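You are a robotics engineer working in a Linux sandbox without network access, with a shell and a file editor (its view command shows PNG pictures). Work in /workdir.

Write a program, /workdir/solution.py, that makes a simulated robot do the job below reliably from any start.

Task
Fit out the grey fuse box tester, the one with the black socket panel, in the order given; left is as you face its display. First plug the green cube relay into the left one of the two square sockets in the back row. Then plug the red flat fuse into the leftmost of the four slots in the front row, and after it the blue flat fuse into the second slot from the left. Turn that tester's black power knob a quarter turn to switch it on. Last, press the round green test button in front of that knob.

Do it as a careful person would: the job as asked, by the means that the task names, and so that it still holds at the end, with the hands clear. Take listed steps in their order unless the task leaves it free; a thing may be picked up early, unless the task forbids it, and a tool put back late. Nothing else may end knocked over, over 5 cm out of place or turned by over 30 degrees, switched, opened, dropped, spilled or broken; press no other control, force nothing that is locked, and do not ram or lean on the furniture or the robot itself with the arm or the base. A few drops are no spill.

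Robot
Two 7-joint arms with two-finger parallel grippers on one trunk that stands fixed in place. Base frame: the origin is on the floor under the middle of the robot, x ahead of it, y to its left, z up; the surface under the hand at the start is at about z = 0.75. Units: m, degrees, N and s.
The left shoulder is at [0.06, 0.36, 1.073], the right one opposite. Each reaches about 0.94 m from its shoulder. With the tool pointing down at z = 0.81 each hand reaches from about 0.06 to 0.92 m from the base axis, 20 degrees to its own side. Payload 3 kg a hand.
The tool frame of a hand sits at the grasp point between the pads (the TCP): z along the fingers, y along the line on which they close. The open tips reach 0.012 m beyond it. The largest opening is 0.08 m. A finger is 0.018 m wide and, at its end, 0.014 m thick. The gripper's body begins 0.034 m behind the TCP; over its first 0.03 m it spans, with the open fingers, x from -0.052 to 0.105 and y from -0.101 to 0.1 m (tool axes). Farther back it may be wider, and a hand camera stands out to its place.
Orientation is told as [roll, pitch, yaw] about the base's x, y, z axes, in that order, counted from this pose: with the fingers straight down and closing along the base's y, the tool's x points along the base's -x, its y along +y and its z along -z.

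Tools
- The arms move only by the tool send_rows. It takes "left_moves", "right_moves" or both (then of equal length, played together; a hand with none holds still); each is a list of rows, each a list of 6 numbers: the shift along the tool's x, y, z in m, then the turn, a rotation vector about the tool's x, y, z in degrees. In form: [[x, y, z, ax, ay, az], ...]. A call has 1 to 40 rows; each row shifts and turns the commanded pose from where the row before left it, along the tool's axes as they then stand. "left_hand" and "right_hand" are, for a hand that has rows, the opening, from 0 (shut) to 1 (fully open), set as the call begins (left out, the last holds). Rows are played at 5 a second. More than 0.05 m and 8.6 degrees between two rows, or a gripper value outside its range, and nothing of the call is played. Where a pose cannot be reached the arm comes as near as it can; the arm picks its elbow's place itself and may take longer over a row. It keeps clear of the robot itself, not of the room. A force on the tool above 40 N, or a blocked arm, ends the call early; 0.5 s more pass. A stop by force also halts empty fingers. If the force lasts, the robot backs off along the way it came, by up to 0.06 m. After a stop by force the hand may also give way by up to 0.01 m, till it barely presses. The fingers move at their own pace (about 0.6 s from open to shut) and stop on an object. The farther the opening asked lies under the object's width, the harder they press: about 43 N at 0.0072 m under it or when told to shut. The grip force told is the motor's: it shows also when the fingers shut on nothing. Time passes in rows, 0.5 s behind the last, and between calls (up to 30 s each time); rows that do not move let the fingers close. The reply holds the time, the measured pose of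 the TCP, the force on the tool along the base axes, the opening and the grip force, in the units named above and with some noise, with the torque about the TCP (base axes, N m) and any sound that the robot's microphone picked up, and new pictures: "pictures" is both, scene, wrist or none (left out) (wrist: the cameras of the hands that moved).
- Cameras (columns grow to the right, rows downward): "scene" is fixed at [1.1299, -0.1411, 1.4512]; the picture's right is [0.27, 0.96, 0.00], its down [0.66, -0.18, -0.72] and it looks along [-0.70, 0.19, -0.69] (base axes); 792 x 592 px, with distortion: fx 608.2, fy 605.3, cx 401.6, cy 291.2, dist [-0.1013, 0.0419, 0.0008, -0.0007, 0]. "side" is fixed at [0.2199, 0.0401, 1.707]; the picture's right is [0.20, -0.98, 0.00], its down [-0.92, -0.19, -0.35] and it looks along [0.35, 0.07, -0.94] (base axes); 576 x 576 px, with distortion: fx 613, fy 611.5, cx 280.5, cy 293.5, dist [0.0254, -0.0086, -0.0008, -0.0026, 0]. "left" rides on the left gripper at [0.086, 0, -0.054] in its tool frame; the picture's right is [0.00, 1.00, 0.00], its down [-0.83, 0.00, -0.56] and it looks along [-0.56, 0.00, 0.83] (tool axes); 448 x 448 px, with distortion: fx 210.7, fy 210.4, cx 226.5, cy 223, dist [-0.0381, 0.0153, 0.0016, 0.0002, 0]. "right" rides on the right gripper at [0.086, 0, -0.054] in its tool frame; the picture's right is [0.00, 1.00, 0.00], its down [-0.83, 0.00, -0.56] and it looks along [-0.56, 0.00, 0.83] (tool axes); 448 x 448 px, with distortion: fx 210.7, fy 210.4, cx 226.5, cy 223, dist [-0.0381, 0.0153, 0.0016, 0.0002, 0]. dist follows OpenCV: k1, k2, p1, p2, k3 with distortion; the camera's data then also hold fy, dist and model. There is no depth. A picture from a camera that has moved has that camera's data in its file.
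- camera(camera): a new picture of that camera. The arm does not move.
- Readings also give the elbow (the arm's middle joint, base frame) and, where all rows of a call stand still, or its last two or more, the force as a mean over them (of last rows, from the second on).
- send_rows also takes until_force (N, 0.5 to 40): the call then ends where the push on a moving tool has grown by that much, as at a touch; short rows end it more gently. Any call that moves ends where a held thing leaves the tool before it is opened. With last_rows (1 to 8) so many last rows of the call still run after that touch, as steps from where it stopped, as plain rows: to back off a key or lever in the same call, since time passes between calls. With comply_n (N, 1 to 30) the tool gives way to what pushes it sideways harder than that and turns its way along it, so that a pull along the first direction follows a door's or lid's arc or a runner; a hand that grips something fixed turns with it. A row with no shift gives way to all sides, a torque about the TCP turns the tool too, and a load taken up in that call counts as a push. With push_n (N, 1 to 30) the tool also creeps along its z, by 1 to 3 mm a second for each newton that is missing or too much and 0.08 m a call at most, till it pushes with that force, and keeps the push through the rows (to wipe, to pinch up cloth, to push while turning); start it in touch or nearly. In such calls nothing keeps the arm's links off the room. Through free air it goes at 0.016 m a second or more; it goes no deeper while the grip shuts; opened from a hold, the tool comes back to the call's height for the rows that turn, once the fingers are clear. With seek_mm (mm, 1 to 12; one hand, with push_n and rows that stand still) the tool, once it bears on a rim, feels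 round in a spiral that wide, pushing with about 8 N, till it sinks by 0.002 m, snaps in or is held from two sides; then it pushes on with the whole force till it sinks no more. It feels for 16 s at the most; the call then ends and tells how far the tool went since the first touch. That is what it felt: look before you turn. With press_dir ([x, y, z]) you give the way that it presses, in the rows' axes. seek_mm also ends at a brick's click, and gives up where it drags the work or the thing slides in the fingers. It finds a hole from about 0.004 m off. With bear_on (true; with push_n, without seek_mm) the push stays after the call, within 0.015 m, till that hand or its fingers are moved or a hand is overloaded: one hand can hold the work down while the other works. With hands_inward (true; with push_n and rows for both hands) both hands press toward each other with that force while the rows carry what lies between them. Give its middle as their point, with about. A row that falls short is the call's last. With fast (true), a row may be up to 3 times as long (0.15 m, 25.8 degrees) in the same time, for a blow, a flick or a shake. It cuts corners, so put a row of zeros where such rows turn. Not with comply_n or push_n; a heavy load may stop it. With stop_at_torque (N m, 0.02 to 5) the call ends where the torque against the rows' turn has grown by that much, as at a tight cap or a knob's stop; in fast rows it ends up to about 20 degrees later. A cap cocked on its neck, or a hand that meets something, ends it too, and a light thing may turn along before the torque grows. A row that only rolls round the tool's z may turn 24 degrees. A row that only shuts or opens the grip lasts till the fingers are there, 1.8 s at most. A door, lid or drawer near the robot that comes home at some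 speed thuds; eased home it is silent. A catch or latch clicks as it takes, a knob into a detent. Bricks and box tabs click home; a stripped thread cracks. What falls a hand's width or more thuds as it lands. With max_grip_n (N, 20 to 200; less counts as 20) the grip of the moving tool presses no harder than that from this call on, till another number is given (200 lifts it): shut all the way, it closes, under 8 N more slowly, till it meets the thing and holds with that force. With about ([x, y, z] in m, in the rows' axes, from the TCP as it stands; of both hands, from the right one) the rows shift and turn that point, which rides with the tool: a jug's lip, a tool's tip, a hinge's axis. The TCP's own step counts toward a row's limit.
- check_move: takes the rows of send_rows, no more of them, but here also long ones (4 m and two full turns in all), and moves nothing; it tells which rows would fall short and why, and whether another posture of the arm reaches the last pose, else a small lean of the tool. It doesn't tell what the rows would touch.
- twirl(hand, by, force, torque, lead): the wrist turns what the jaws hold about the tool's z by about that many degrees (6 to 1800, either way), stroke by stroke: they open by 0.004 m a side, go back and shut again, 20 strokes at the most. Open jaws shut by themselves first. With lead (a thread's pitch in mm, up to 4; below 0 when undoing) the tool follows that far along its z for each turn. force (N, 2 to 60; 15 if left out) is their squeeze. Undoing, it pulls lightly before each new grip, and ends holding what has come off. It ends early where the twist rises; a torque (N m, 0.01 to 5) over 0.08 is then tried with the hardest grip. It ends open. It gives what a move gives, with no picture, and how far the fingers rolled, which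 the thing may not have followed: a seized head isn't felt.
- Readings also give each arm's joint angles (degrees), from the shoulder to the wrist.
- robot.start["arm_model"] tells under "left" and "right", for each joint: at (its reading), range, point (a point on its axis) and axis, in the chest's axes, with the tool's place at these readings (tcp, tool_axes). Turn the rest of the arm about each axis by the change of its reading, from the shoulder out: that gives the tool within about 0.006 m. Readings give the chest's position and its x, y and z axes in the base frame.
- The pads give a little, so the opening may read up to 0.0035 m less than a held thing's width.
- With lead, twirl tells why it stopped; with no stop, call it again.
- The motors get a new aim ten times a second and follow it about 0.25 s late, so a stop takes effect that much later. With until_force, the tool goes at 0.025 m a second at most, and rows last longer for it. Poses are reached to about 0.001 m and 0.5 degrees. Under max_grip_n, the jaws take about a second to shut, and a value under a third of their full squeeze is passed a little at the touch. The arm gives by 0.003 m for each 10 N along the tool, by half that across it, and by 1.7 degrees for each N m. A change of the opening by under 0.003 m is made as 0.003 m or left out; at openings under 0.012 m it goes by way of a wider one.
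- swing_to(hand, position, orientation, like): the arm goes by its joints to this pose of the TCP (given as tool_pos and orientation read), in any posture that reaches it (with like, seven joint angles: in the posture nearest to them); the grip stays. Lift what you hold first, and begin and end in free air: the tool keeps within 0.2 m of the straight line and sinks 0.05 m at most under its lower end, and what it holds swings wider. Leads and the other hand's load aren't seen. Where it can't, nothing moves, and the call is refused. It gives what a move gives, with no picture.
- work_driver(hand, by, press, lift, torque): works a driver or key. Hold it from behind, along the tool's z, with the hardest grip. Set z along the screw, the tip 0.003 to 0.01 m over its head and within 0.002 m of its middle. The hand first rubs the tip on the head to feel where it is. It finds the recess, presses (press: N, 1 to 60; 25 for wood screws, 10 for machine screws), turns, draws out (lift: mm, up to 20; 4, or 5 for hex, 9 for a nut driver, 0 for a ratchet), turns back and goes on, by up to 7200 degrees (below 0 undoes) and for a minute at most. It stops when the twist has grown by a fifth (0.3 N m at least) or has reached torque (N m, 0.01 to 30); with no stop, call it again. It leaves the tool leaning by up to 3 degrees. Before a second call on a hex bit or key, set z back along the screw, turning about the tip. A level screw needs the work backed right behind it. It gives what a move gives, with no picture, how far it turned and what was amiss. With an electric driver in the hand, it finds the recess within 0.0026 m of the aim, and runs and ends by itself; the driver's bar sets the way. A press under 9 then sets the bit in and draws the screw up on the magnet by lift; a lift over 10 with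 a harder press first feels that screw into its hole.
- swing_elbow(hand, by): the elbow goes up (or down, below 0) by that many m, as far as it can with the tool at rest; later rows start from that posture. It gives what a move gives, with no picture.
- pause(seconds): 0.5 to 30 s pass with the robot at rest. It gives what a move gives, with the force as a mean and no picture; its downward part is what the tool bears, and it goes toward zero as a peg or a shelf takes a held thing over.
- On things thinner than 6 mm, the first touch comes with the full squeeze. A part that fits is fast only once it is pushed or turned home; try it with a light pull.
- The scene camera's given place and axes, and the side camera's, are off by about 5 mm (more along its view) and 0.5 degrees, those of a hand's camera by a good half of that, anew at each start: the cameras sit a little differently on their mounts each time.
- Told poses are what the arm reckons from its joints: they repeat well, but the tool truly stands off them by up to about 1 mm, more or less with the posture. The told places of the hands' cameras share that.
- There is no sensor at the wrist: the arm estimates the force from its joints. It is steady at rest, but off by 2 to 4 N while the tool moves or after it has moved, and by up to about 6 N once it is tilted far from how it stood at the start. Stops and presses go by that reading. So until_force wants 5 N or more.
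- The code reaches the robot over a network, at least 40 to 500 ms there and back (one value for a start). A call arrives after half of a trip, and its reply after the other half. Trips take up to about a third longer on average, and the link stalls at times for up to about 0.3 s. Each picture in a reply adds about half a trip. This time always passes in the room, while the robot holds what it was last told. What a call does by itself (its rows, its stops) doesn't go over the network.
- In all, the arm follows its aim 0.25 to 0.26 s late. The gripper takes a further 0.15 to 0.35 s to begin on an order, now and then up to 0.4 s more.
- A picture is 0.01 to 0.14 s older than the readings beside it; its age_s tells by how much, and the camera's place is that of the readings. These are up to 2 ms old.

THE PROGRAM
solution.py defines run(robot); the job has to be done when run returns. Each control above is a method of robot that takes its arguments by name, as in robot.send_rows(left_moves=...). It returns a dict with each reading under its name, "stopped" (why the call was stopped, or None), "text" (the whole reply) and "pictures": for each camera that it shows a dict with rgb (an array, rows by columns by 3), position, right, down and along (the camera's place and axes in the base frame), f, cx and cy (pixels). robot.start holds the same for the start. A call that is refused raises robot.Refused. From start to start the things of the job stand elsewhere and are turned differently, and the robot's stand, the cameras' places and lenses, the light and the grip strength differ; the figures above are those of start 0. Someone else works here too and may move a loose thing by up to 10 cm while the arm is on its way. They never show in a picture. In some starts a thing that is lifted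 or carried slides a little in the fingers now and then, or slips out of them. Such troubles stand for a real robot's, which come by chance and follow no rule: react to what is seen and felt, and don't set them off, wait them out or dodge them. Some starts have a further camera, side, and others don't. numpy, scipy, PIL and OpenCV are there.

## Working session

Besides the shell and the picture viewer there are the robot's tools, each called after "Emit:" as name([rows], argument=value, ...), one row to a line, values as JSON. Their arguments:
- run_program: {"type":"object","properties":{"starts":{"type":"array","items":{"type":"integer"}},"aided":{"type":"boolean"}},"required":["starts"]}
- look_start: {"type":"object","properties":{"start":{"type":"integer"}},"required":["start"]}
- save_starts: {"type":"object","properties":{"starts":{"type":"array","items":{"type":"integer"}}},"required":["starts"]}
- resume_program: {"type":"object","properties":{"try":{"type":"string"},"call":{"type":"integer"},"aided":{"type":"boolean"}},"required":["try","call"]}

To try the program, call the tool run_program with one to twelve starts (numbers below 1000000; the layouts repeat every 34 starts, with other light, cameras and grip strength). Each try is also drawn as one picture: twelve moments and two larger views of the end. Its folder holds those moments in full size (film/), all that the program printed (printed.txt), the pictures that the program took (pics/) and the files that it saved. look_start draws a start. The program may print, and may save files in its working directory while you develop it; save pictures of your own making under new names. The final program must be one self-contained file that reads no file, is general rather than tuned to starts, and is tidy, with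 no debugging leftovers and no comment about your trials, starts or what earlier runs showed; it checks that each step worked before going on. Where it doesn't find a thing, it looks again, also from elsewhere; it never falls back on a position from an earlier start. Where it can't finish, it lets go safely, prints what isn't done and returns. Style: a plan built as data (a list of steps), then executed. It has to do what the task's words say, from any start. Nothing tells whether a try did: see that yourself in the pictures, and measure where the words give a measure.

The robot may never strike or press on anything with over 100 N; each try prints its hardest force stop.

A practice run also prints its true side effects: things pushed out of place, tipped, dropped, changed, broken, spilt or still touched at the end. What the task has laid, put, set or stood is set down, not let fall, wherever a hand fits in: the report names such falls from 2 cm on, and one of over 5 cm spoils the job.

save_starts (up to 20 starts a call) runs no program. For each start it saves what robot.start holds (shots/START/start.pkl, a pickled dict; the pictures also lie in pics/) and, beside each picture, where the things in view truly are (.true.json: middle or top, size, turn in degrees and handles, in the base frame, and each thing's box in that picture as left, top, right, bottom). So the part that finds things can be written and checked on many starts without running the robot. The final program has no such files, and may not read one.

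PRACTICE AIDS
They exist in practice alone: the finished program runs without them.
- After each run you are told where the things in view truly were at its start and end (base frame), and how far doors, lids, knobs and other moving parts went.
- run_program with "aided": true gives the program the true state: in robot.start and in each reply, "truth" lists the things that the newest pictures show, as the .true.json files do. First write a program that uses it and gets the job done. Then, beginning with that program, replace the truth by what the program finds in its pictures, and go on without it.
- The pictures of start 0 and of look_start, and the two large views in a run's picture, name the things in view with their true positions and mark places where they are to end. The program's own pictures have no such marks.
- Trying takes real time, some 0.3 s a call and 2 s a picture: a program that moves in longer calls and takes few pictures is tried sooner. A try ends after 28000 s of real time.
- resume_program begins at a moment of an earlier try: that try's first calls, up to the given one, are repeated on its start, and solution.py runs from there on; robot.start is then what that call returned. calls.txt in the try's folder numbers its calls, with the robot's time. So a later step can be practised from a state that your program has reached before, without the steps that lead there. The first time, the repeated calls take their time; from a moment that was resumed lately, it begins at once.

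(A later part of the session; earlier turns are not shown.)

View /workdir/m.png

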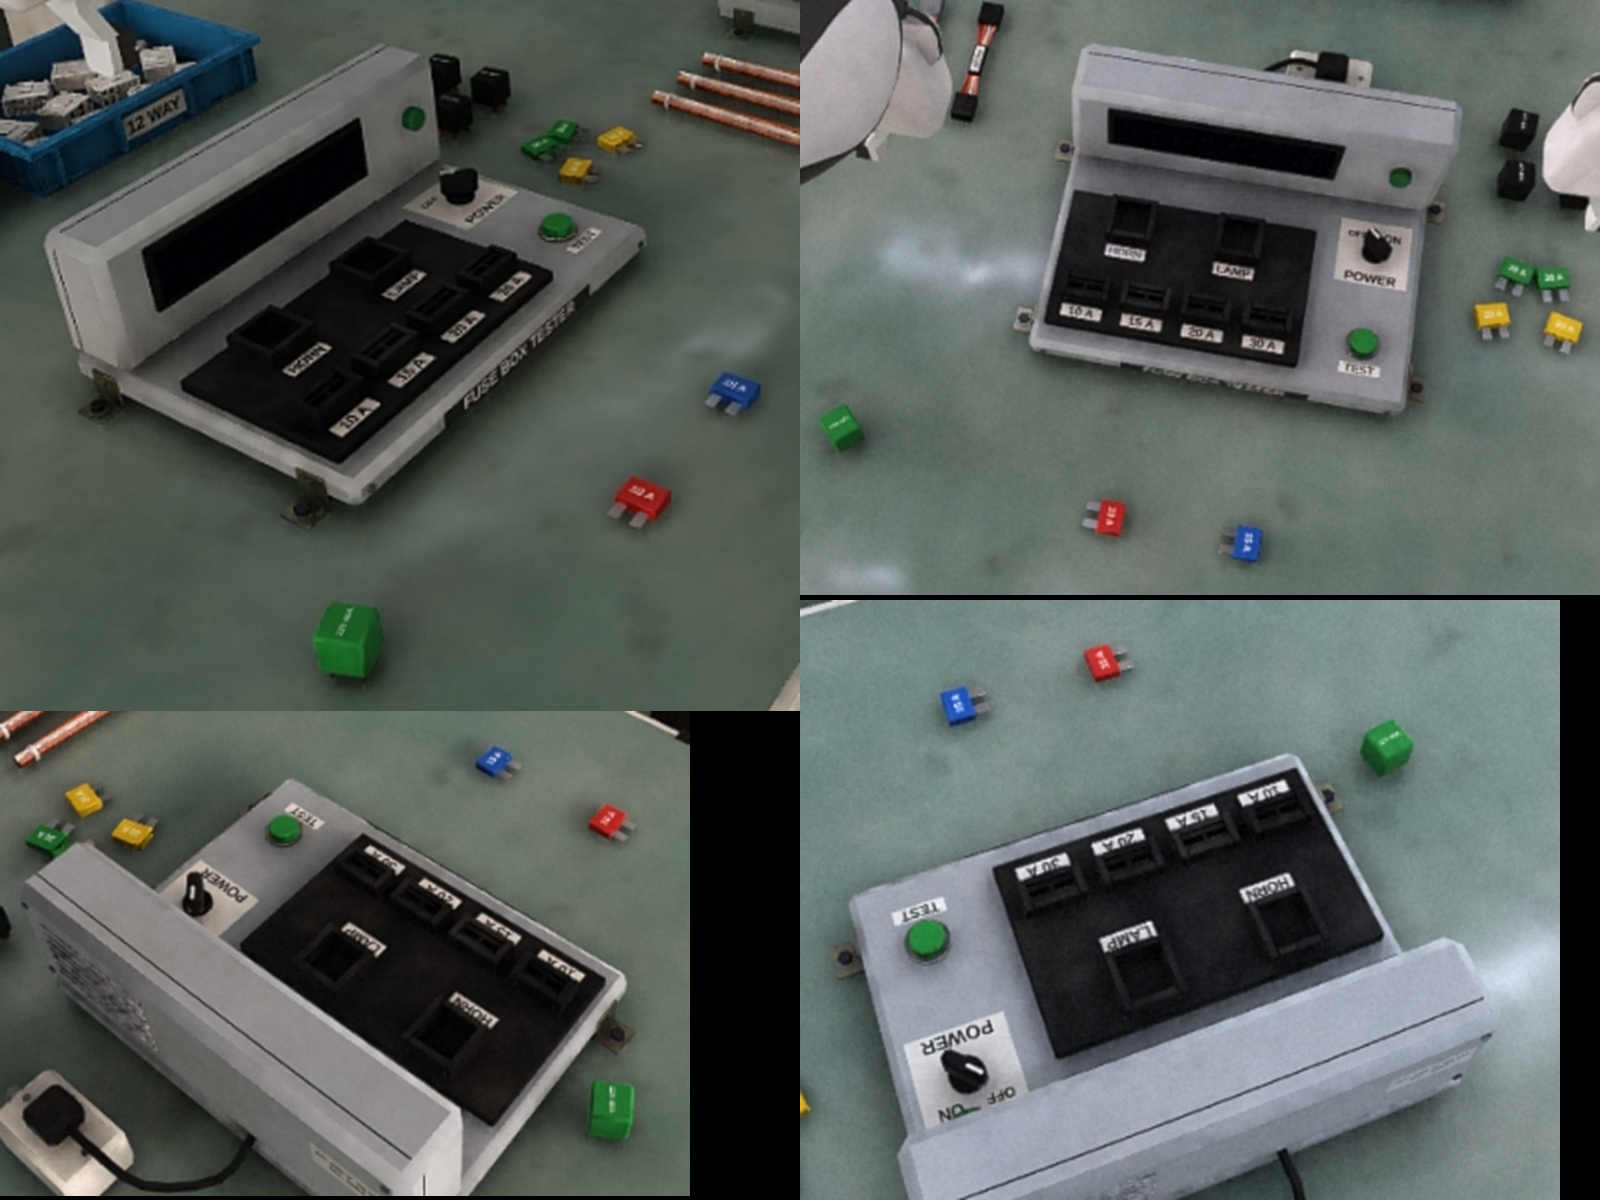

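```bash
mkdir -p /workdir/dev; cd /workdir; cat > dev/lib0.py <<'E'
import numpy as np, pickle, math
from scipy.spatial.transform import Rotation as Rot
R0=np.diag([-1.,1.,-1.])
def ori(r,p,y): return Rot.from_euler('xyz',[r,p,y],degrees=True).as_matrix()@R0
def rpy(R): return Rot.from_matrix(R@R0.T).as_euler('xyz',degrees=True)
class Bot:
    def __init__(s,robot):
        s.r=robot; s.last=robot.start; s.log=[('start',robot.start)]
    def pose(s,h): return np.array(s.last[h+'_tool_pos']),ori(*s.last[h+'_orientation'])
    def call(s,name,tag='',**k):
        rep=getattr(s.r,name)(**k)
        if 'left_tool_pos' in rep: s.last=rep
        s.log.append((tag or name,rep))
        return rep
    def show(s,h,tag=''):
        L=s.last
        print(tag,'t',L['t'],h,L[h+'_tool_pos'],L[h+'_orientation'],'F',L[h+'_contact_force'],'M',L[h+'_moment'],'gap',L[h+'_finger_gap'],'gf',L[h+'_gripper_force'],'J',L[h+'_joint angles'],'stop',L['stopped'],[l for l in L['text'].split('\n') if not l.startswith(('left_','right_','chest','t:'))])
    def rows(s,p0,Ra,p1,Rb,step=0.04,turn=7.5):
        rv=Rot.from_matrix(Ra.T@Rb).as_rotvec(degrees=True)
        n=max(1,math.ceil(np.linalg.norm(p1-p0)/step),math.ceil(np.linalg.norm(rv)/turn))
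        out=[];R=Ra
        for i in range(n):
            out.append([*map(float,R.T@(p1-p0)/n),*map(float,rv/n)])
            R=R@Rot.from_rotvec(rv/n,degrees=True).as_matrix()
        return out
    def move(s,h,p=None,R=None,step=0.04,turn=7.5,grip=None,tag='',still=0,**k):
        p0,Ra=s.pose(h)
        p=p0 if p is None else np.array(p,float); R=Ra if R is None else R
        rows=s.rows(p0,Ra,p,R,step,turn)+[[0]*6]*still
        if grip is not None: k[h+'_hand']=grip
        pics=k.pop('pictures',None)
        while rows:
            kk=dict(k)
            if pics and len(rows)<=40: kk['pictures']=pics
            rep=s.call('send_rows',tag,**{h+'_moves':rows[:40]},**kk); rows=rows[40:]
            if rep['stopped']: break
        s.show(h,tag)
        return rep
    def save(s):
        pickle.dump(s.log,open('log.pkl','wb'))
E
cat > dev/e1.py <<'E'
def run(robot):
    b=Bot(robot)
    T={t['name']:t for t in robot.start['truth']} if isinstance(robot.start['truth'],list) else robot.start['truth']
    print(robot.start['truth'])
    b.move('right',[0.5,-0.4,1.1])
    b.move('left',[0.70,0.08,0.95],pictures='wrist',tag='a',still=2)
    b.move('left',[0.72,0.10,0.88],pictures='wrist',tag='b',still=2)
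    b.move('left',[0.72,0.0,0.88],pictures='wrist',tag='c',still=2)
    b.move('left',[0.73,-0.1,0.88],pictures='wrist',tag='d',still=2)
    b.move('left',[0.70,-0.115,0.84],pictures='both',tag='e',still=2)
    b.move('left',[0.70,0.11,0.84],pictures='wrist',tag='f',still=2)
    b.move('left',[0.68,0.11,0.84],ori(0,-40,0),pictures='wrist',tag='g',still=2)
    b.move('left',[0.62,0.2,0.95],ori(0,0,0))
    b.move('left',[0.53,0.324,0.82],pictures='wrist',tag='relay',still=2)
    b.move('left',[0.50,0.324,0.82],ori(0,-35,0),pictures='wrist',tag='relay2',still=2)
    b.move('left',[0.50,0.2,0.90],ori(0,0,0))
    b.move('left',[0.50,0.083,0.79],ori(0,0,0),pictures='wrist',tag='fuse',still=2)
    b.move('left',[0.50,0.083,0.79],ori(0,0,90),pictures='wrist',tag='fuse2',still=2)
    b.move('left',[0.50,0.25,1.0],ori(0,0,90))
    # look at the right gripper side-on
    b.move('left',[0.50,0.13,1.0],ori(-56,0,0)@np.eye(3) if False else Rot.from_euler('z',-90,degrees=True).as_matrix()@ori(0,-56,0))
    b.move('right',[0.50,-0.16,0.93],ori(0,0,0),pictures='both',tag='g1',still=2)
    b.call('camera',tag='g1l',camera='left')
    b.move('right',[0.50,-0.06,0.93],ori(0,0,90),grip=0.4,pictures='both',tag='g2',still=2)
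    b.call('camera',tag='g2l',camera='left')
    b.save()
E
cat dev/lib0.py dev/e1.py > solution.py
```

```text
(no output)
```

Emit:
run_program(starts=[0], aided=true)

```text
start 0: the program ran to its end; ended at 49 s after 20 calls; force stops 0; side effects: none; picture: runs/003_start0/film.png
truly, at the start (base frame, m): cube relay middle [0.53, 0.324, 0.768], turned 135.0 degrees; fuse box tester horn relay socket top [0.772, 0.11, 0.79], turned -90.0 degrees; flat-pin fuse middle [0.5, 0.083, 0.754], turned -180.0 degrees; fuse box tester ten-amp slot top [0.695, 0.138, 0.79], turned -90.0 degrees; flat-pin fuse middle [0.5, -0.037, 0.754], turned -180.0 degrees; fuse box tester fifteen-amp slot top [0.695, 0.083, 0.79], turned -90.0 degrees; fuse box tester power switch middle [0.79, -0.115, 0.793], turned to 0.0 degrees (shut 0.0, open 90.0); fuse box tester test button middle [0.695, -0.115, 0.786], slid to -0.0 (shut 0.0, open 0.005); flat-pin fuse middle [0.755, -0.236, 0.754], turned -74.0 degrees; flat-pin fuse middle [0.755, -0.298, 0.754], turned -103.0 degrees; wire bundle middle [0.67, -0.38, 0.758], turned 179.0 degrees; flat-pin fuse middle [0.805, -0.251, 0.754], turned -106.0 degrees; flat-pin fuse middle [0.804, -0.288, 0.754], turned -76.0 degrees; wire bundle middle [0.67, -0.43, 0.758], turned -179.0 degrees; cube relay middle [0.901, -0.241, 0.768], turned -179.0 degrees; wire bundle middle [0.67, -0.48, 0.758], turned -179.0 degrees
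truly, at the end (base frame, m): cube relay middle [0.53, 0.324, 0.768], turned 135.0 degrees; fuse box tester horn relay socket top [0.772, 0.11, 0.79], turned -90.0 degrees; flat-pin fuse middle [0.5, 0.083, 0.754], turned -180.0 degrees; fuse box tester ten-amp slot top [0.695, 0.138, 0.79], turned -90.0 degrees; flat-pin fuse middle [0.5, -0.037, 0.754], turned -180.0 degrees; fuse box tester fifteen-amp slot top [0.695, 0.083, 0.79], turned -90.0 degrees; fuse box tester power switch middle [0.79, -0.115, 0.793], turned to 0.0 degrees (shut 0.0, open 90.0); fuse box tester test button middle [0.695, -0.115, 0.786], slid to -0.0 (shut 0.0, open 0.005); flat-pin fuse middle [0.755, -0.236, 0.754], turned -74.0 degrees; flat-pin fuse middle [0.755, -0.298, 0.754], turned -103.0 degrees; wire bundle middle [0.67, -0.38, 0.758], turned 179.0 degrees; flat-pin fuse middle [0.805, -0.251, 0.754], turned -106.0 degrees; flat-pin fuse middle [0.804, -0.288, 0.754], turned -76.0 degrees; wire bundle middle [0.67, -0.43, 0.758], turned -179.0 degrees
truly, parts that move: fuse box tester power switch turns from 0 (shut) to 90 (open) degrees: 0 at the start, 0 to 0 on the way, 0 at the end; fuse box tester test button slides from 0 (shut) to 5 (open) mm: -0 at the start, -0 to -0 on the way, -0 at the end; taping machine hood turns from 0 (shut) to 85 (open) degrees: -0 at the start, -0 to -0 on the way, -0 at the end; fuse box tester fifteen-amp contact slides from 0 (shut) to 2 (open) mm: -0 at the start, -0 to -0 on the way, -0 at the end; fuse box tester twenty-amp contact slides from 0 (shut) to 2 (open) mm: -0 at the start, -0 to -0 on the way, -0 at the end; fuse box tester ten-amp contact slides from 0 (shut) to 2 (open) mm: -0 at the start, -0 to -0 on the way, -0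 at the end; fuse box tester thirty-amp contact slides from 0 (shut) to 2 (open) mm: -0 at the start, -0 to -0 on the way, -0 at the end; continuity tester test button slides from 0 (shut) to 5 (open) mm: -0 at the start, -0 to -0 on the way, -0 at the end
3, 1.3, -0.1] M [-0.16, 0.29, -0.02] gap 0.08 gf 0.1 J [12.6, 14.2, 3.5, 119.0, -1.5, 46.9, 16.6] stop None ["left joints allow a turn about the tool's z of: [230.0, -110.0]"]
relay t 22.5 left [0.5298, 0.3235, 0.819] [0.3, -0.1, -0.4] F [0.6, 0.6, -0.1] M [-0.17, 0.46, -0.01] gap 0.08 gf 0.0 J [4.7, 16.1, -0.2, 142.6, -0.7, 21.3, 4.7] stop None ["left joints allow a turn about the tool's z of: [260.0, -160.0]"]
relay2 t 26.9 left [0.5001, 0.3243, 0.8202] [-0.1, -34.9, 0.3] F [-1.0, 4.1, -1.3] M [-0.57, -0.15, -0.04] gap 0.08 gf 0.0 J [93.3, 51.7, -67.8, 149.0, 136.4, 31.5, -86.9] stop None ["left joints allow a turn about the tool's z of: [160.0, -260.0]"]
 t 28.9 left [0.5002, 0.1996, 0.8999] [0.3, 0.0, -0.1] F [1.5, 1.1, -1.5] M [-0.2, 0.39, 0.04] gap 0.08 gf 0.2 J [105.7, 39.3, -83.7, 139.2, 53.9, 50.8, -17.3] stop None ["left joints allow a turn about the tool's z of: [220.0, -140.0]"]
fuse t 31.1 left [0.5, 0.0822, 0.7909] [-0.4, -0.1, -0.1] F [2.2, 2.4, 0.3] M [-0.25, 0.45, 0.02] gap 0.08 gf 0.2 J [94.7, 49.8, -58.8, 126.7, 67.3, 45.3, -11.2] stop None ["left joints allow a turn about the tool's z of: [280.0, -130.0]"]
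fuse2 t 35.2 left [0.5003, 0.0837, 0.7894] [-0.1, -0.1, 90.1] F [1.3, 1.6, 0.1] M [-0.21, 0.48, 0.25] gap 0.08 gf 0.1 J [99.6, 57.8, -64.6, 126.0, 74.0, 52.5, 76.6] stop None ["left joints allow a turn about the tool's z of: [360.0, -40.0]"]
 t 37.6 left [0.4996, 0.2505, 0.9996] [0.2, 0.3, 90.0] F [1.8, 1.8, 0.9] M [-0.19, 0.47, 0.06] gap 0.08 gf 0.2 J [112.6, 48.1, -104.9, 138.0, 50.8, 68.6, 66.6] stop None ["left joints allow a turn about the tool's z of: [300.0, -60.0]"]
 t 40.8 left [0.5002, 0.2009, 0.9998] [28.4, -17.8, 153.6] F [-0.5, 0.8, -1.6] M [0.07, 0.46, 0.07] gap 0.08 gf 0.0 J [75.8, 98.7, -113.4, 114.6, 85.1, 147.8, 118.5] stop None ['left hand out of reach, approached as far as the arm can: row 11 (row 11: joint 2, 7 at its end (1 is at the shoulder); short by 0.005 m and 7.0 degrees)', "left joints allow a turn about the tool's z of: [330.0, 0.0]"]
g1 t 43.6 right [0.4999, -0.1604, 0.9299] [0.0, 0.0, 0.0] F [0.5, 0.0, 0.2] M [-0.24, -0.2, 0.05] gap 0.08 gf 0.1 J [10.9, 1.7, 13.5, 139.9, -0.6, 38.4, 24.9] stop None ["right joints allow a turn about the tool's z of: [90.0, -230.0]"]
g2 t 48.0 right [0.5005, -0.0606, 0.9296] [0.0, 0.1, 89.8] F [0.7, -1.0, 0.6] M [0.0, -0.05, 0.08] gap 0.0319 gf 0.0 J [12.4, 9.6, 21.8, 130.0, -5.5, 41.3, -51.6] stop None ["right joints allow a turn about the tool's z of: [170.0, -160.0]"]
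```

```bash
cd /workdir; ls runs/003_start0 runs/003_start0/pics; cat runs/003_start0/calls.txt | cut -c1-200; cat > dev/mont.py <<'E'
import sys,pickle,glob
from PIL import Image, ImageDraw
import numpy as np
def mont(ims,out,cols=3,size=None,gamma=1.0):
    ims=[(t,Image.fromarray((255*(np.asarray(a)/255.)**gamma).astype('uint8'))) for t,a in ims]
    if size: ims=[(t,i.resize((size,int(size*i.height/i.width)),Image.LANCZOS)) for t,i in ims]
    w=max(i.width for t,i in ims);h=max(i.height for t,i in ims)
    W=Image.new('RGB',(w*cols,h*((len(ims)+cols-1)//cols)))
    for k,(t,i) in enumerate(ims):
        ImageDraw.Draw(i).text((3,3),str(t),fill=(255,255,0))
        W.paste(i,((k%cols)*w,(k//cols)*h))
    W.save(out)
if __name__=='__main__':
    log=pickle.load(open(sys.argv[1]+'/log.pkl','rb'))
    tags=sys.argv[2].split(','); cams=sys.argv[3].split(',')
    ims=[(t+':'+c,p['rgb']) for t,r in log for c,p in (r.get('pictures') or {}).items() if (t in tags or tags==['all']) and c in cams]
    mont(ims,'m.png',int(sys.argv[4]),int(sys.argv[5]),float(sys.argv[6]) if len(sys.argv)>6 else 1)
E
python3 dev/mont.py runs/003_start0 a,b,d,e,f,g left 3 660 0.7
```

```text
runs/003_start0:
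calls.txt
film
film.png
log.pkl
pics
printed.txt
solution.py

runs/003_start0/pics:
000_left.json
000_left.png
000_right.json
000_right.png
000_scene.json
000_scene.png
000_side.json
000_side.png
002_left.json
002_left.png
003_left.json
003_left.png
005_left.json
005_left.png
006_left.json
006_left.png
007_left.json
007_left.png
007_scene.json
007_scene.png
008_left.json
008_left.png
009_left.json
009_left.png
012_left.json
012_left.png
013_left.json
013_left.png
016_left.json
016_left.png
017_left.json
017_left.png
022_right.json
022_right.png
022_scene.json
022_scene.png
023_left.json
023_left.png
024_right.json
024_right.png
024_scene.json
024_scene.png
025_left.json
025_left.png
1 1.9 s send_rows
2 4.8 s send_rows
3 6.6 s send_rows
4 8.7 s send_rows
5 10.4 s send_rows
6 12.4 s send_rows
7 15.1 s send_rows
8 17.7 s send_rows
9 20.0 s send_rows
10 22.5 s send_rows
11 26.9 s send_rows
12 28.9 s send_rows
13 31.1 s send_rows
14 35.2 s send_rows
15 37.6 s send_rows
16 40.8 s send_rows
17 43.6 s send_rows
18 44.2 s camera
19 48.0 s send_rows
20 48.7 s camera
```

View /workdir/m.png

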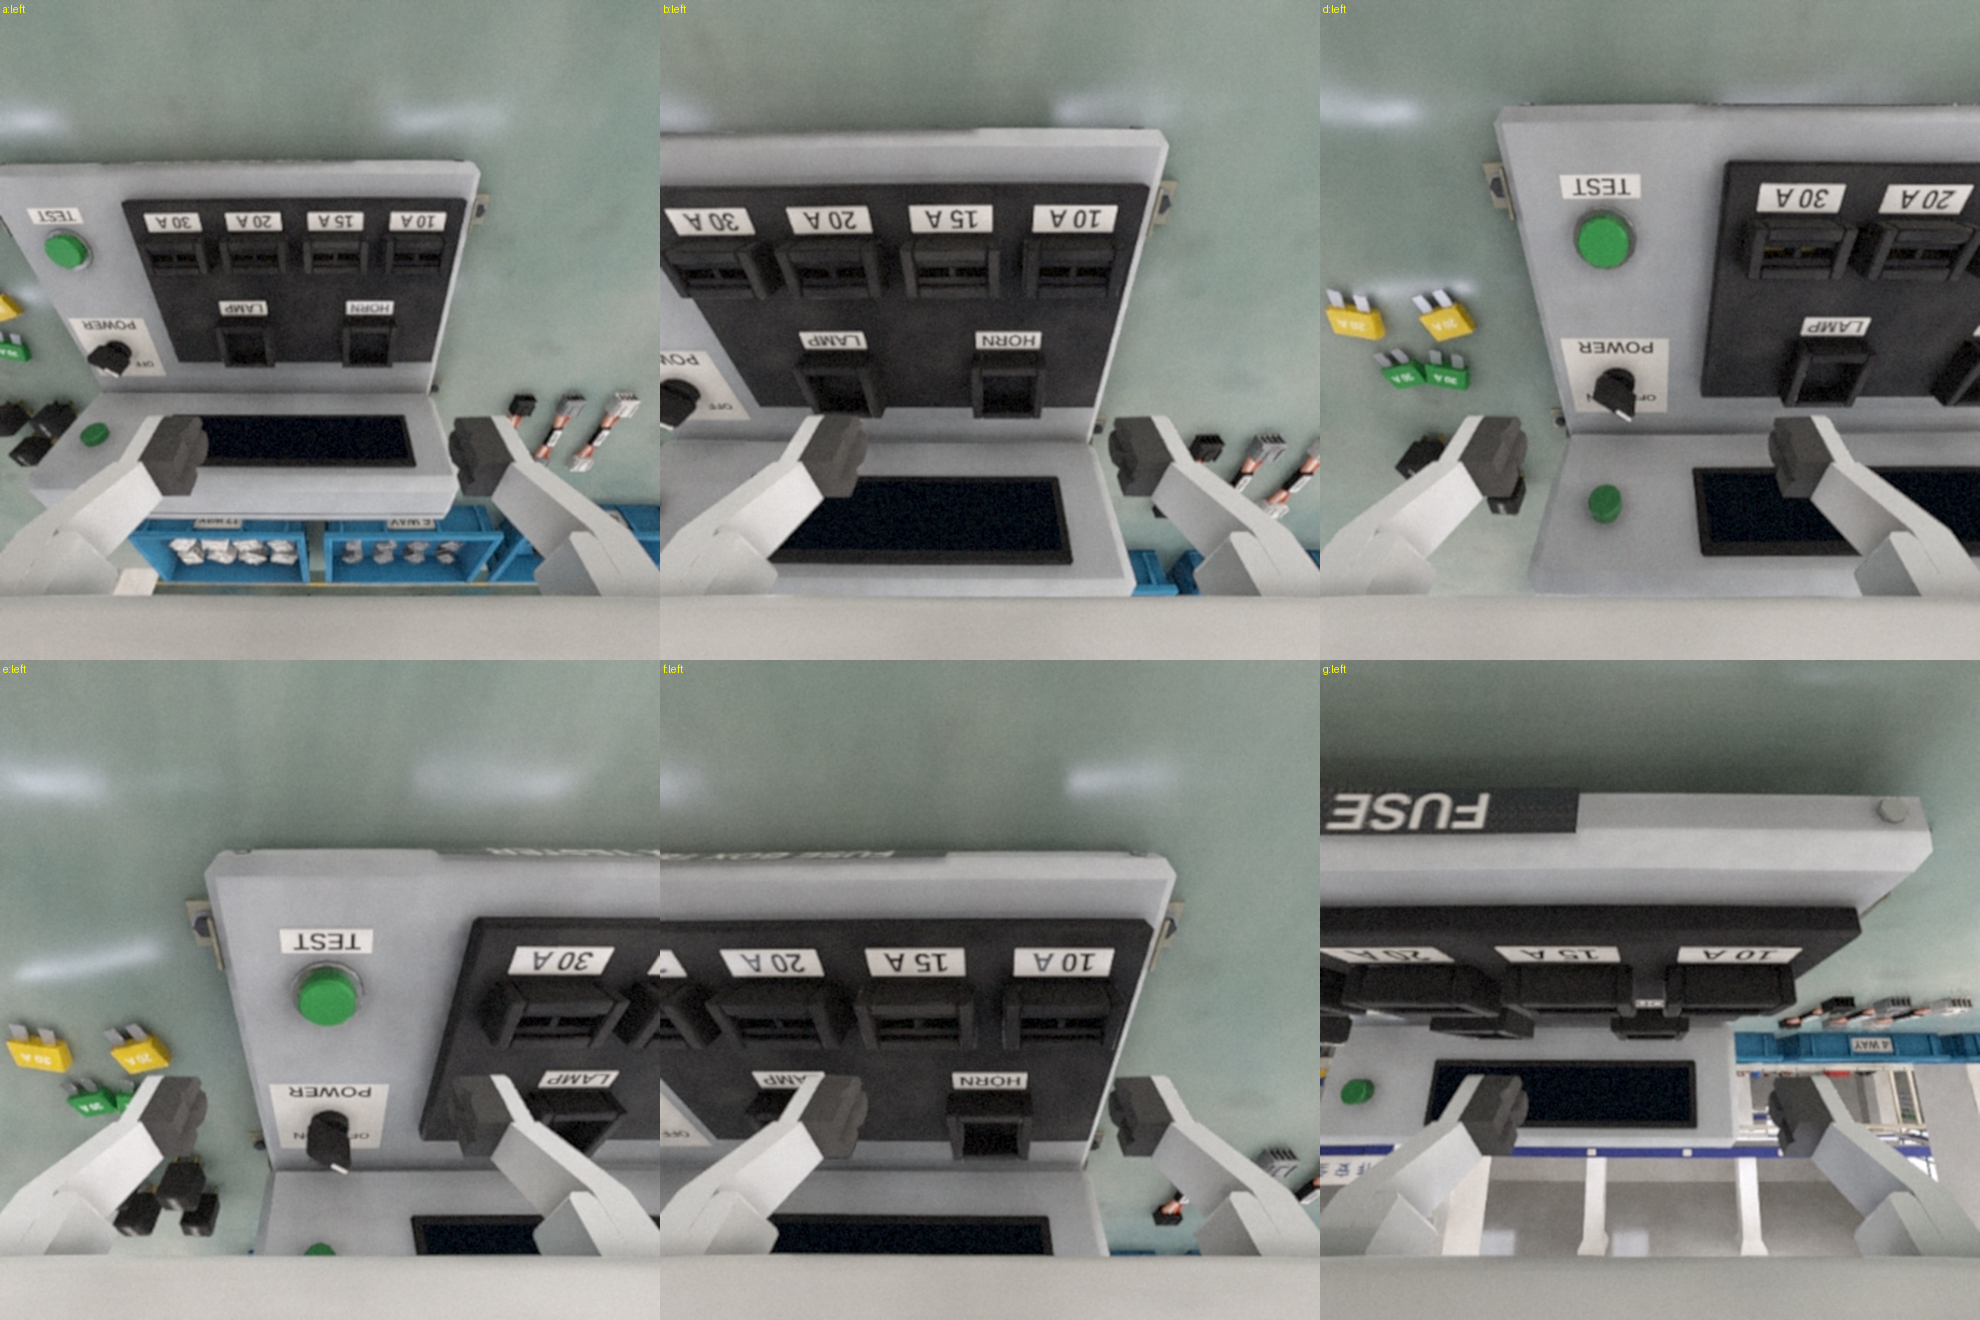

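```bash
cd /workdir; python3 dev/mont.py runs/003_start0 relay,relay2,fuse,fuse2,g1l,g2l left 3 660 0.8; cp m.png m1.png;  python3 dev/mont.py runs/003_start0 e,g1,g2 scene,side 2 900 0.8; cat runs/003_start0/printed.txt | cut -c1-330 | sed -n 2,11p
```

```text
 t 1.9 right [0.5, -0.3998, 1.0998] [0.1, -0.1, 0.0] F [1.1, 1.2, 1.0] M [-0.2, 0.1, 0.15] gap 0.08 gf 0.1 J [-1.0, -19.7, -3.9, 135.3, -1.3, 64.3, -4.1] stop None ["right joints allow a turn about the tool's z of: [130.0, -250.0]"]
a t 4.8 left [0.7001, 0.0798, 0.9501] [0.0, 0.0, 0.0] F [-0.4, 3.3, -0.9] M [-0.41, 0.24, 0.06] gap 0.08 gf 0.1 J [17.4, 33.3, 7.6, 89.2, -4.9, 57.8, 26.5] stop None ["left joints allow a turn about the tool's z of: [260.0, -100.0]"]
b t 6.6 left [0.7198, 0.0998, 0.8801] [0.0, 0.0, 0.0] F [0.0, 2.3, -0.2] M [-0.33, 0.25, 0.06] gap 0.08 gf 0.1 J [16.2, 40.8, 6.6, 87.5, -5.4, 52.0, 24.5] stop None ["left joints allow a turn about the tool's z of: [260.0, -120.0]"]
c t 8.7 left [0.7201, 0.0006, 0.8801] [0.0, 0.0, 0.0] F [1.2, 2.4, -1.6] M [-0.3, 0.5, -0.01] gap 0.08 gf 0.0 J [23.7, 49.4, 7.0, 72.2, -6.2, 58.7, 31.5] stop None ["left joints allow a turn about the tool's z of: [260.0, -100.0]"]
d t 10.4 left [0.728, -0.0933, 0.8806] [0.0, -0.1, 0.0] F [2.4, -0.1, -0.9] M [-0.07, 0.61, 0.02] gap 0.08 gf 0.1 J [32.8, 75.7, 5.3, 24.1, -5.3, 80.2, 35.0] stop None ['left hand out of reach, approached as far as the arm can: row 3 (row 3: the arm is stretched; short by 0.008 m and 0.0 degrees)', "left joints allow a turn abou
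e t 12.4 left [0.7003, -0.1144, 0.8397] [0.0, 0.0, 0.0] F [1.3, 1.9, 0.0] M [-0.19, 0.25, 0.03] gap 0.08 gf 0.1 J [33.8, 67.2, 5.8, 45.9, -5.8, 67.2, 38.4] stop None ["left joints allow a turn about the tool's z of: [250.0, -90.0]"]
f t 15.1 left [0.6994, 0.1098, 0.84] [0.0, 0.0, 0.0] F [0.6, 2.5, -0.2] M [-0.22, 0.38, -0.02] gap 0.08 gf 0.1 J [17.2, 40.7, 4.8, 94.2, -4.4, 45.2, 24.0] stop None ["left joints allow a turn about the tool's z of: [260.0, -120.0]"]
g t 17.7 left [0.6807, 0.1096, 0.8402] [-0.2, -40.0, 0.3] F [-1.0, 1.5, -0.3] M [-0.53, -0.06, 0.15] gap 0.08 gf 0.1 J [58.4, 44.2, -39.8, 120.2, -20.6, -12.6, 57.6] stop None ["left joints allow a turn about the tool's z of: [360.0, -240.0]"]
 t 20.0 left [0.6196, 0.2005, 0.9501] [0.3, -0.1, -0.4] F [1.3, 1.3, -0.1] M [-0.16, 0.29, -0.02] gap 0.08 gf 0.1 J [12.6, 14.2, 3.5, 119.0, -1.5, 46.9, 16.6] stop None ["left joints allow a turn about the tool's z of: [230.0, -110.0]"]
relay t 22.5 left [0.5298, 0.3235, 0.819] [0.3, -0.1, -0.4] F [0.6, 0.6, -0.1] M [-0.17, 0.46, -0.01] gap 0.08 gf 0.0 J [4.7, 16.1, -0.2, 142.6, -0.7, 21.3, 4.7] stop None ["left joints allow a turn about the tool's z of: [260.0, -160.0]"]
```

View /workdir/m1.png

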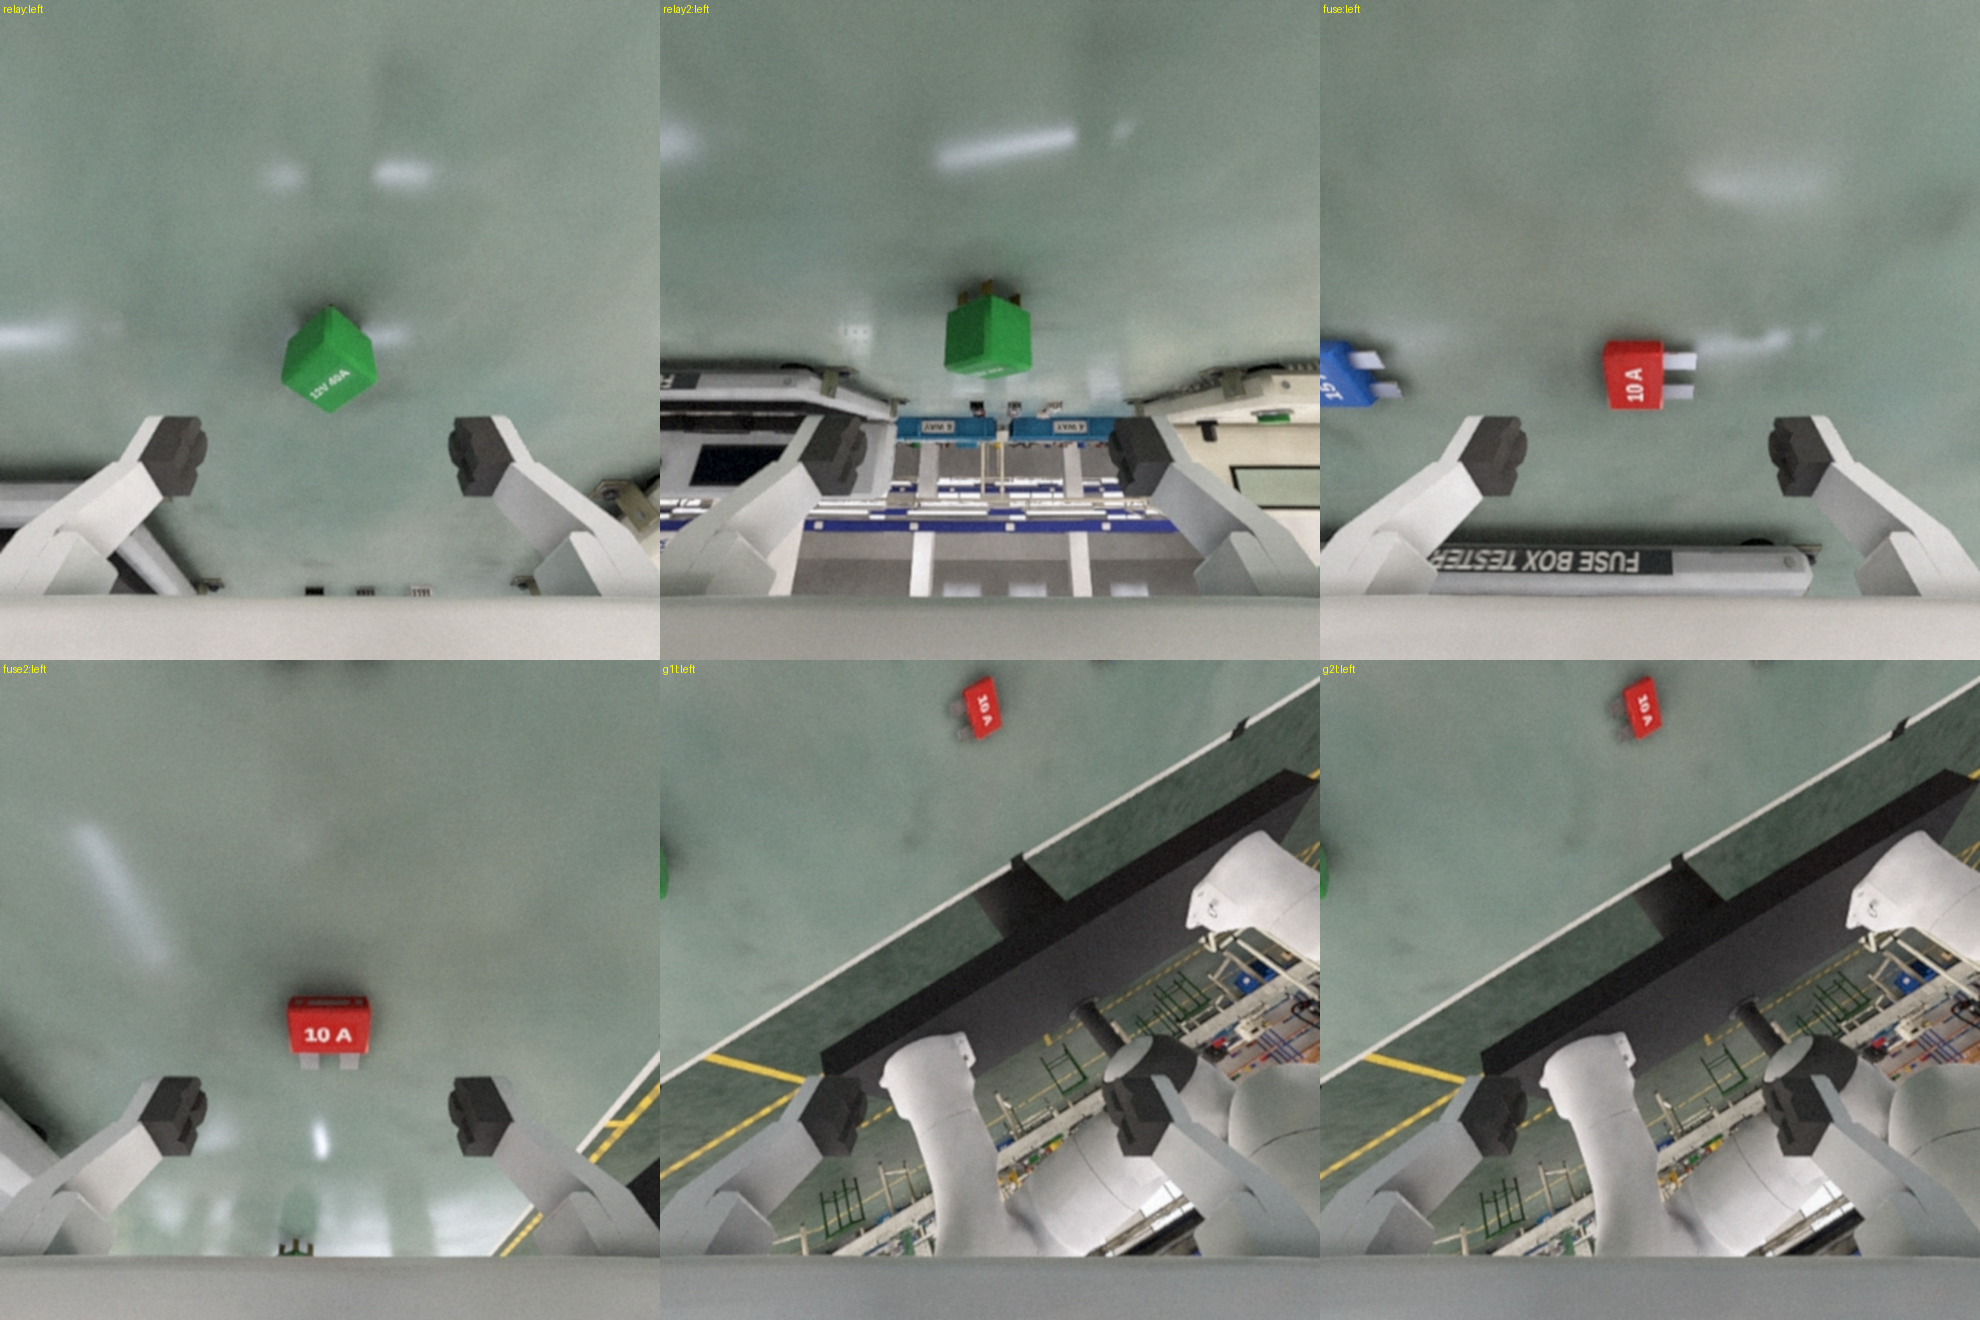

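View /workdir/m.png

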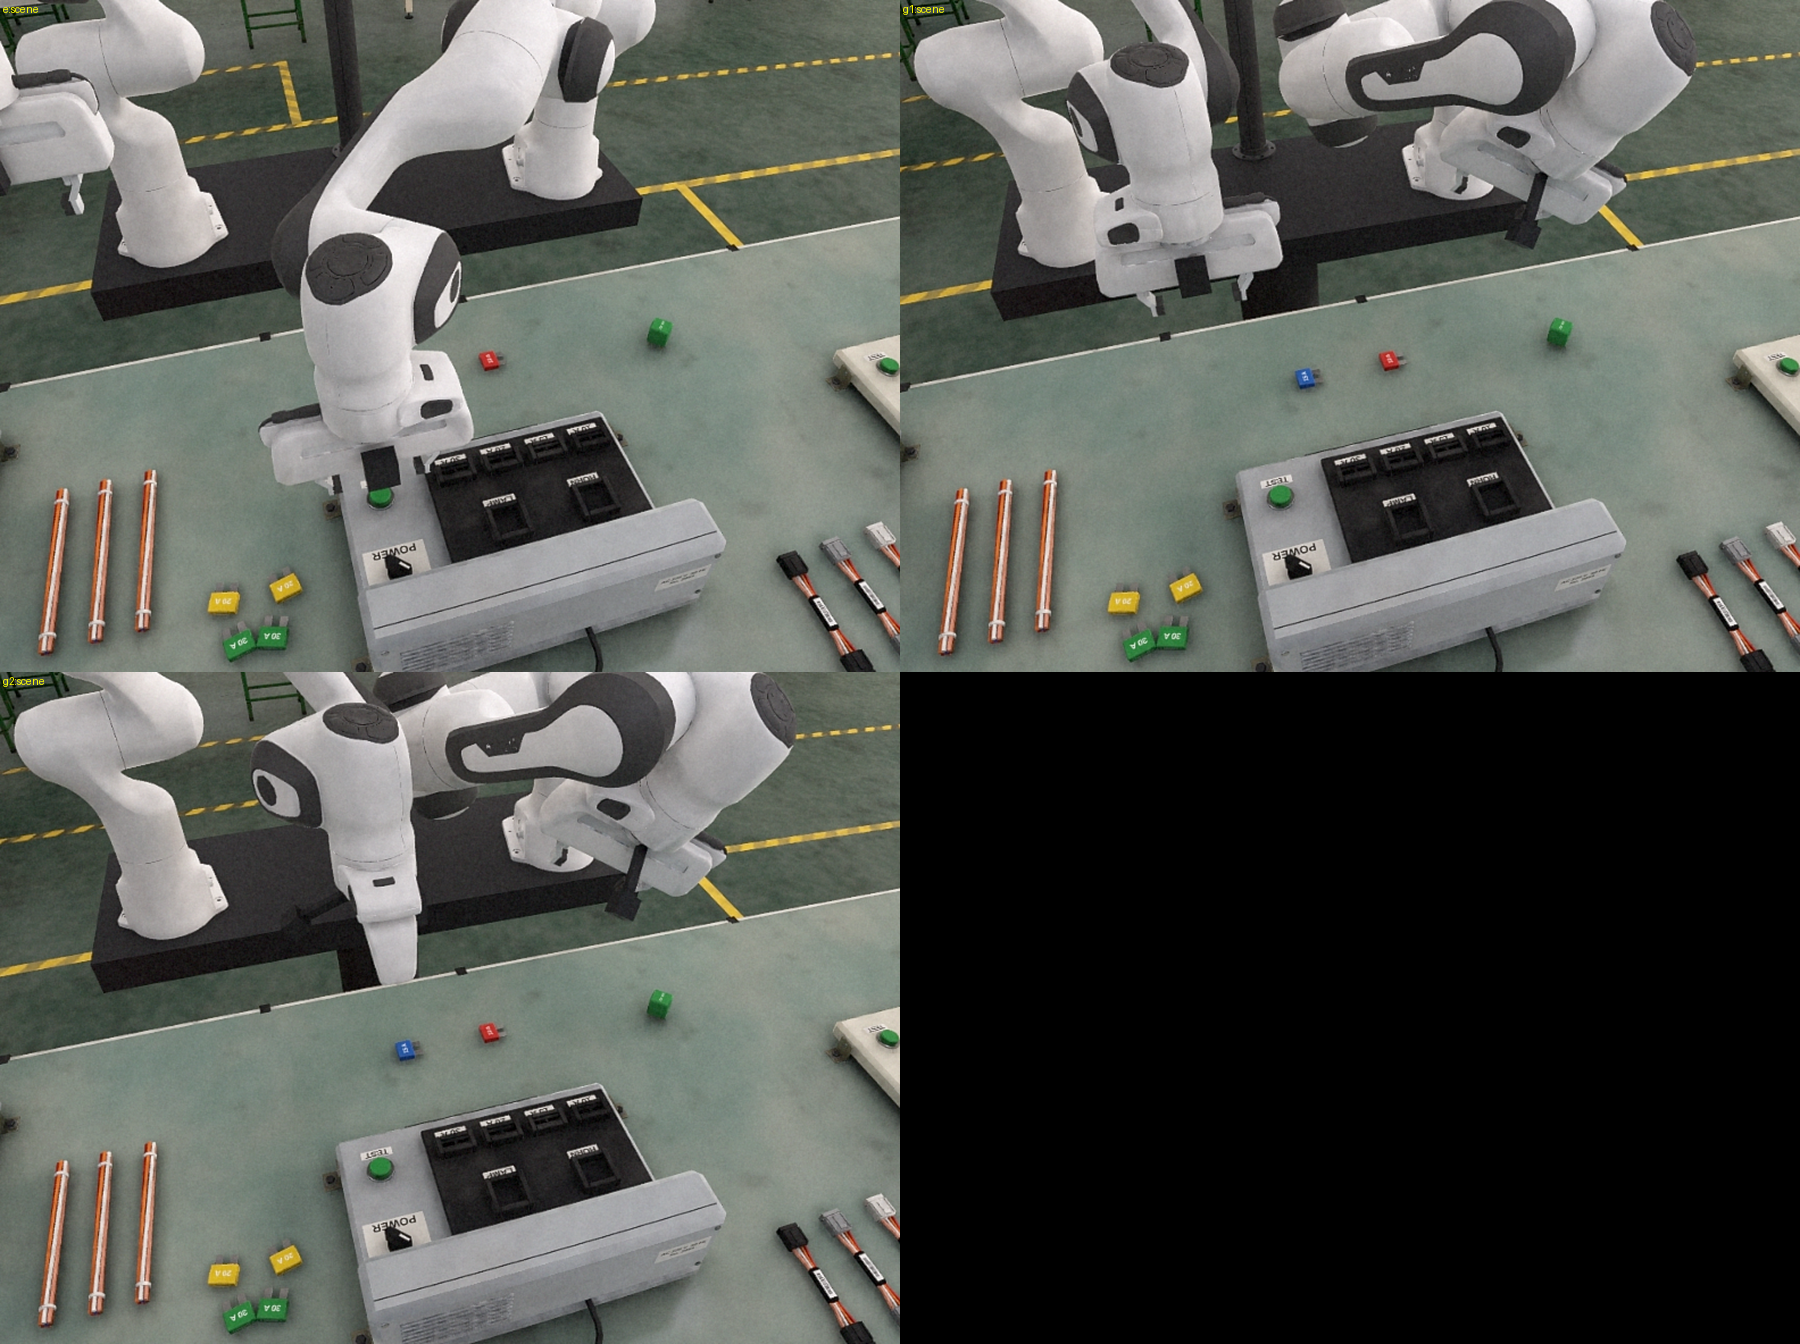

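```bash
cd /workdir; cat > dev/geo.py <<'E'
import numpy as np,cv2,pickle
from scipy.spatial.transform import Rotation as Rot
def proj(p,X,pos=None,Rc=None):
    Rc=np.array([p['right'],p['down'],p['along']]) if Rc is None else Rc
    pos=np.array(p['position']) if pos is None else pos
    c=(np.asarray(X,float)-pos)@Rc.T
    x=c[...,0]/c[...,2];y=c[...,1]/c[...,2]
    k1,k2,p1,p2,k3=p['dist'];r=x*x+y*y;d=1+k1*r+k2*r*r+k3*r**3
    return np.stack([p['f']*(x*d+2*p1*x*y+p2*(r+2*x*x))+p['cx'],p['fy']*(y*d+p1*(r+2*y*y)+2*p2*x*y)+p['cy']],-1)
def ortho(p,x0,x1,y0,y1,z,res=0.0003):
    xs=np.arange(x1,x0,-res);ys=np.arange(y1,y0,-res)
    X=np.stack([*np.meshgrid(xs,ys,indexing='ij'),np.full((len(xs),len(ys)),z)],-1)
    uv=proj(p,X).astype('float32')
    im=cv2.remap(p['rgb'],uv[...,0],uv[...,1],cv2.INTER_CUBIC)
    im=(255*(im/255.)**0.6).astype('uint8')
    for x in np.arange(np.ceil(x0*50)/50,x1,0.02):
        r=int((x1-x)/res);cv2.line(im,(0,r),(10,r),(255,255,0));cv2.putText(im,'%.2f'%x,(10,r+4),0,0.4,(255,255,0))
    for y in np.arange(np.ceil(y0*50)/50,y1,0.02):
        c=int((y1-y)/res);cv2.line(im,(c,0),(c,10),(255,255,0));cv2.putText(im,'%.2f'%y,(c-15,22),0,0.4,(255,255,0))
    return im
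E
python3 - <<'E'
import sys;sys.path.insert(0,'dev')
from geo import *
from mont import mont
log=dict(pickle.load(open('runs/003_start0/log.pkl','rb')))
mont([(t,ortho(log[t]['pictures']['left'],0.63,0.86,-0.17,0.19,0.78,0.0004)) for t in 'acde'],'m.png',2)
E
```

```text
(no output)
```

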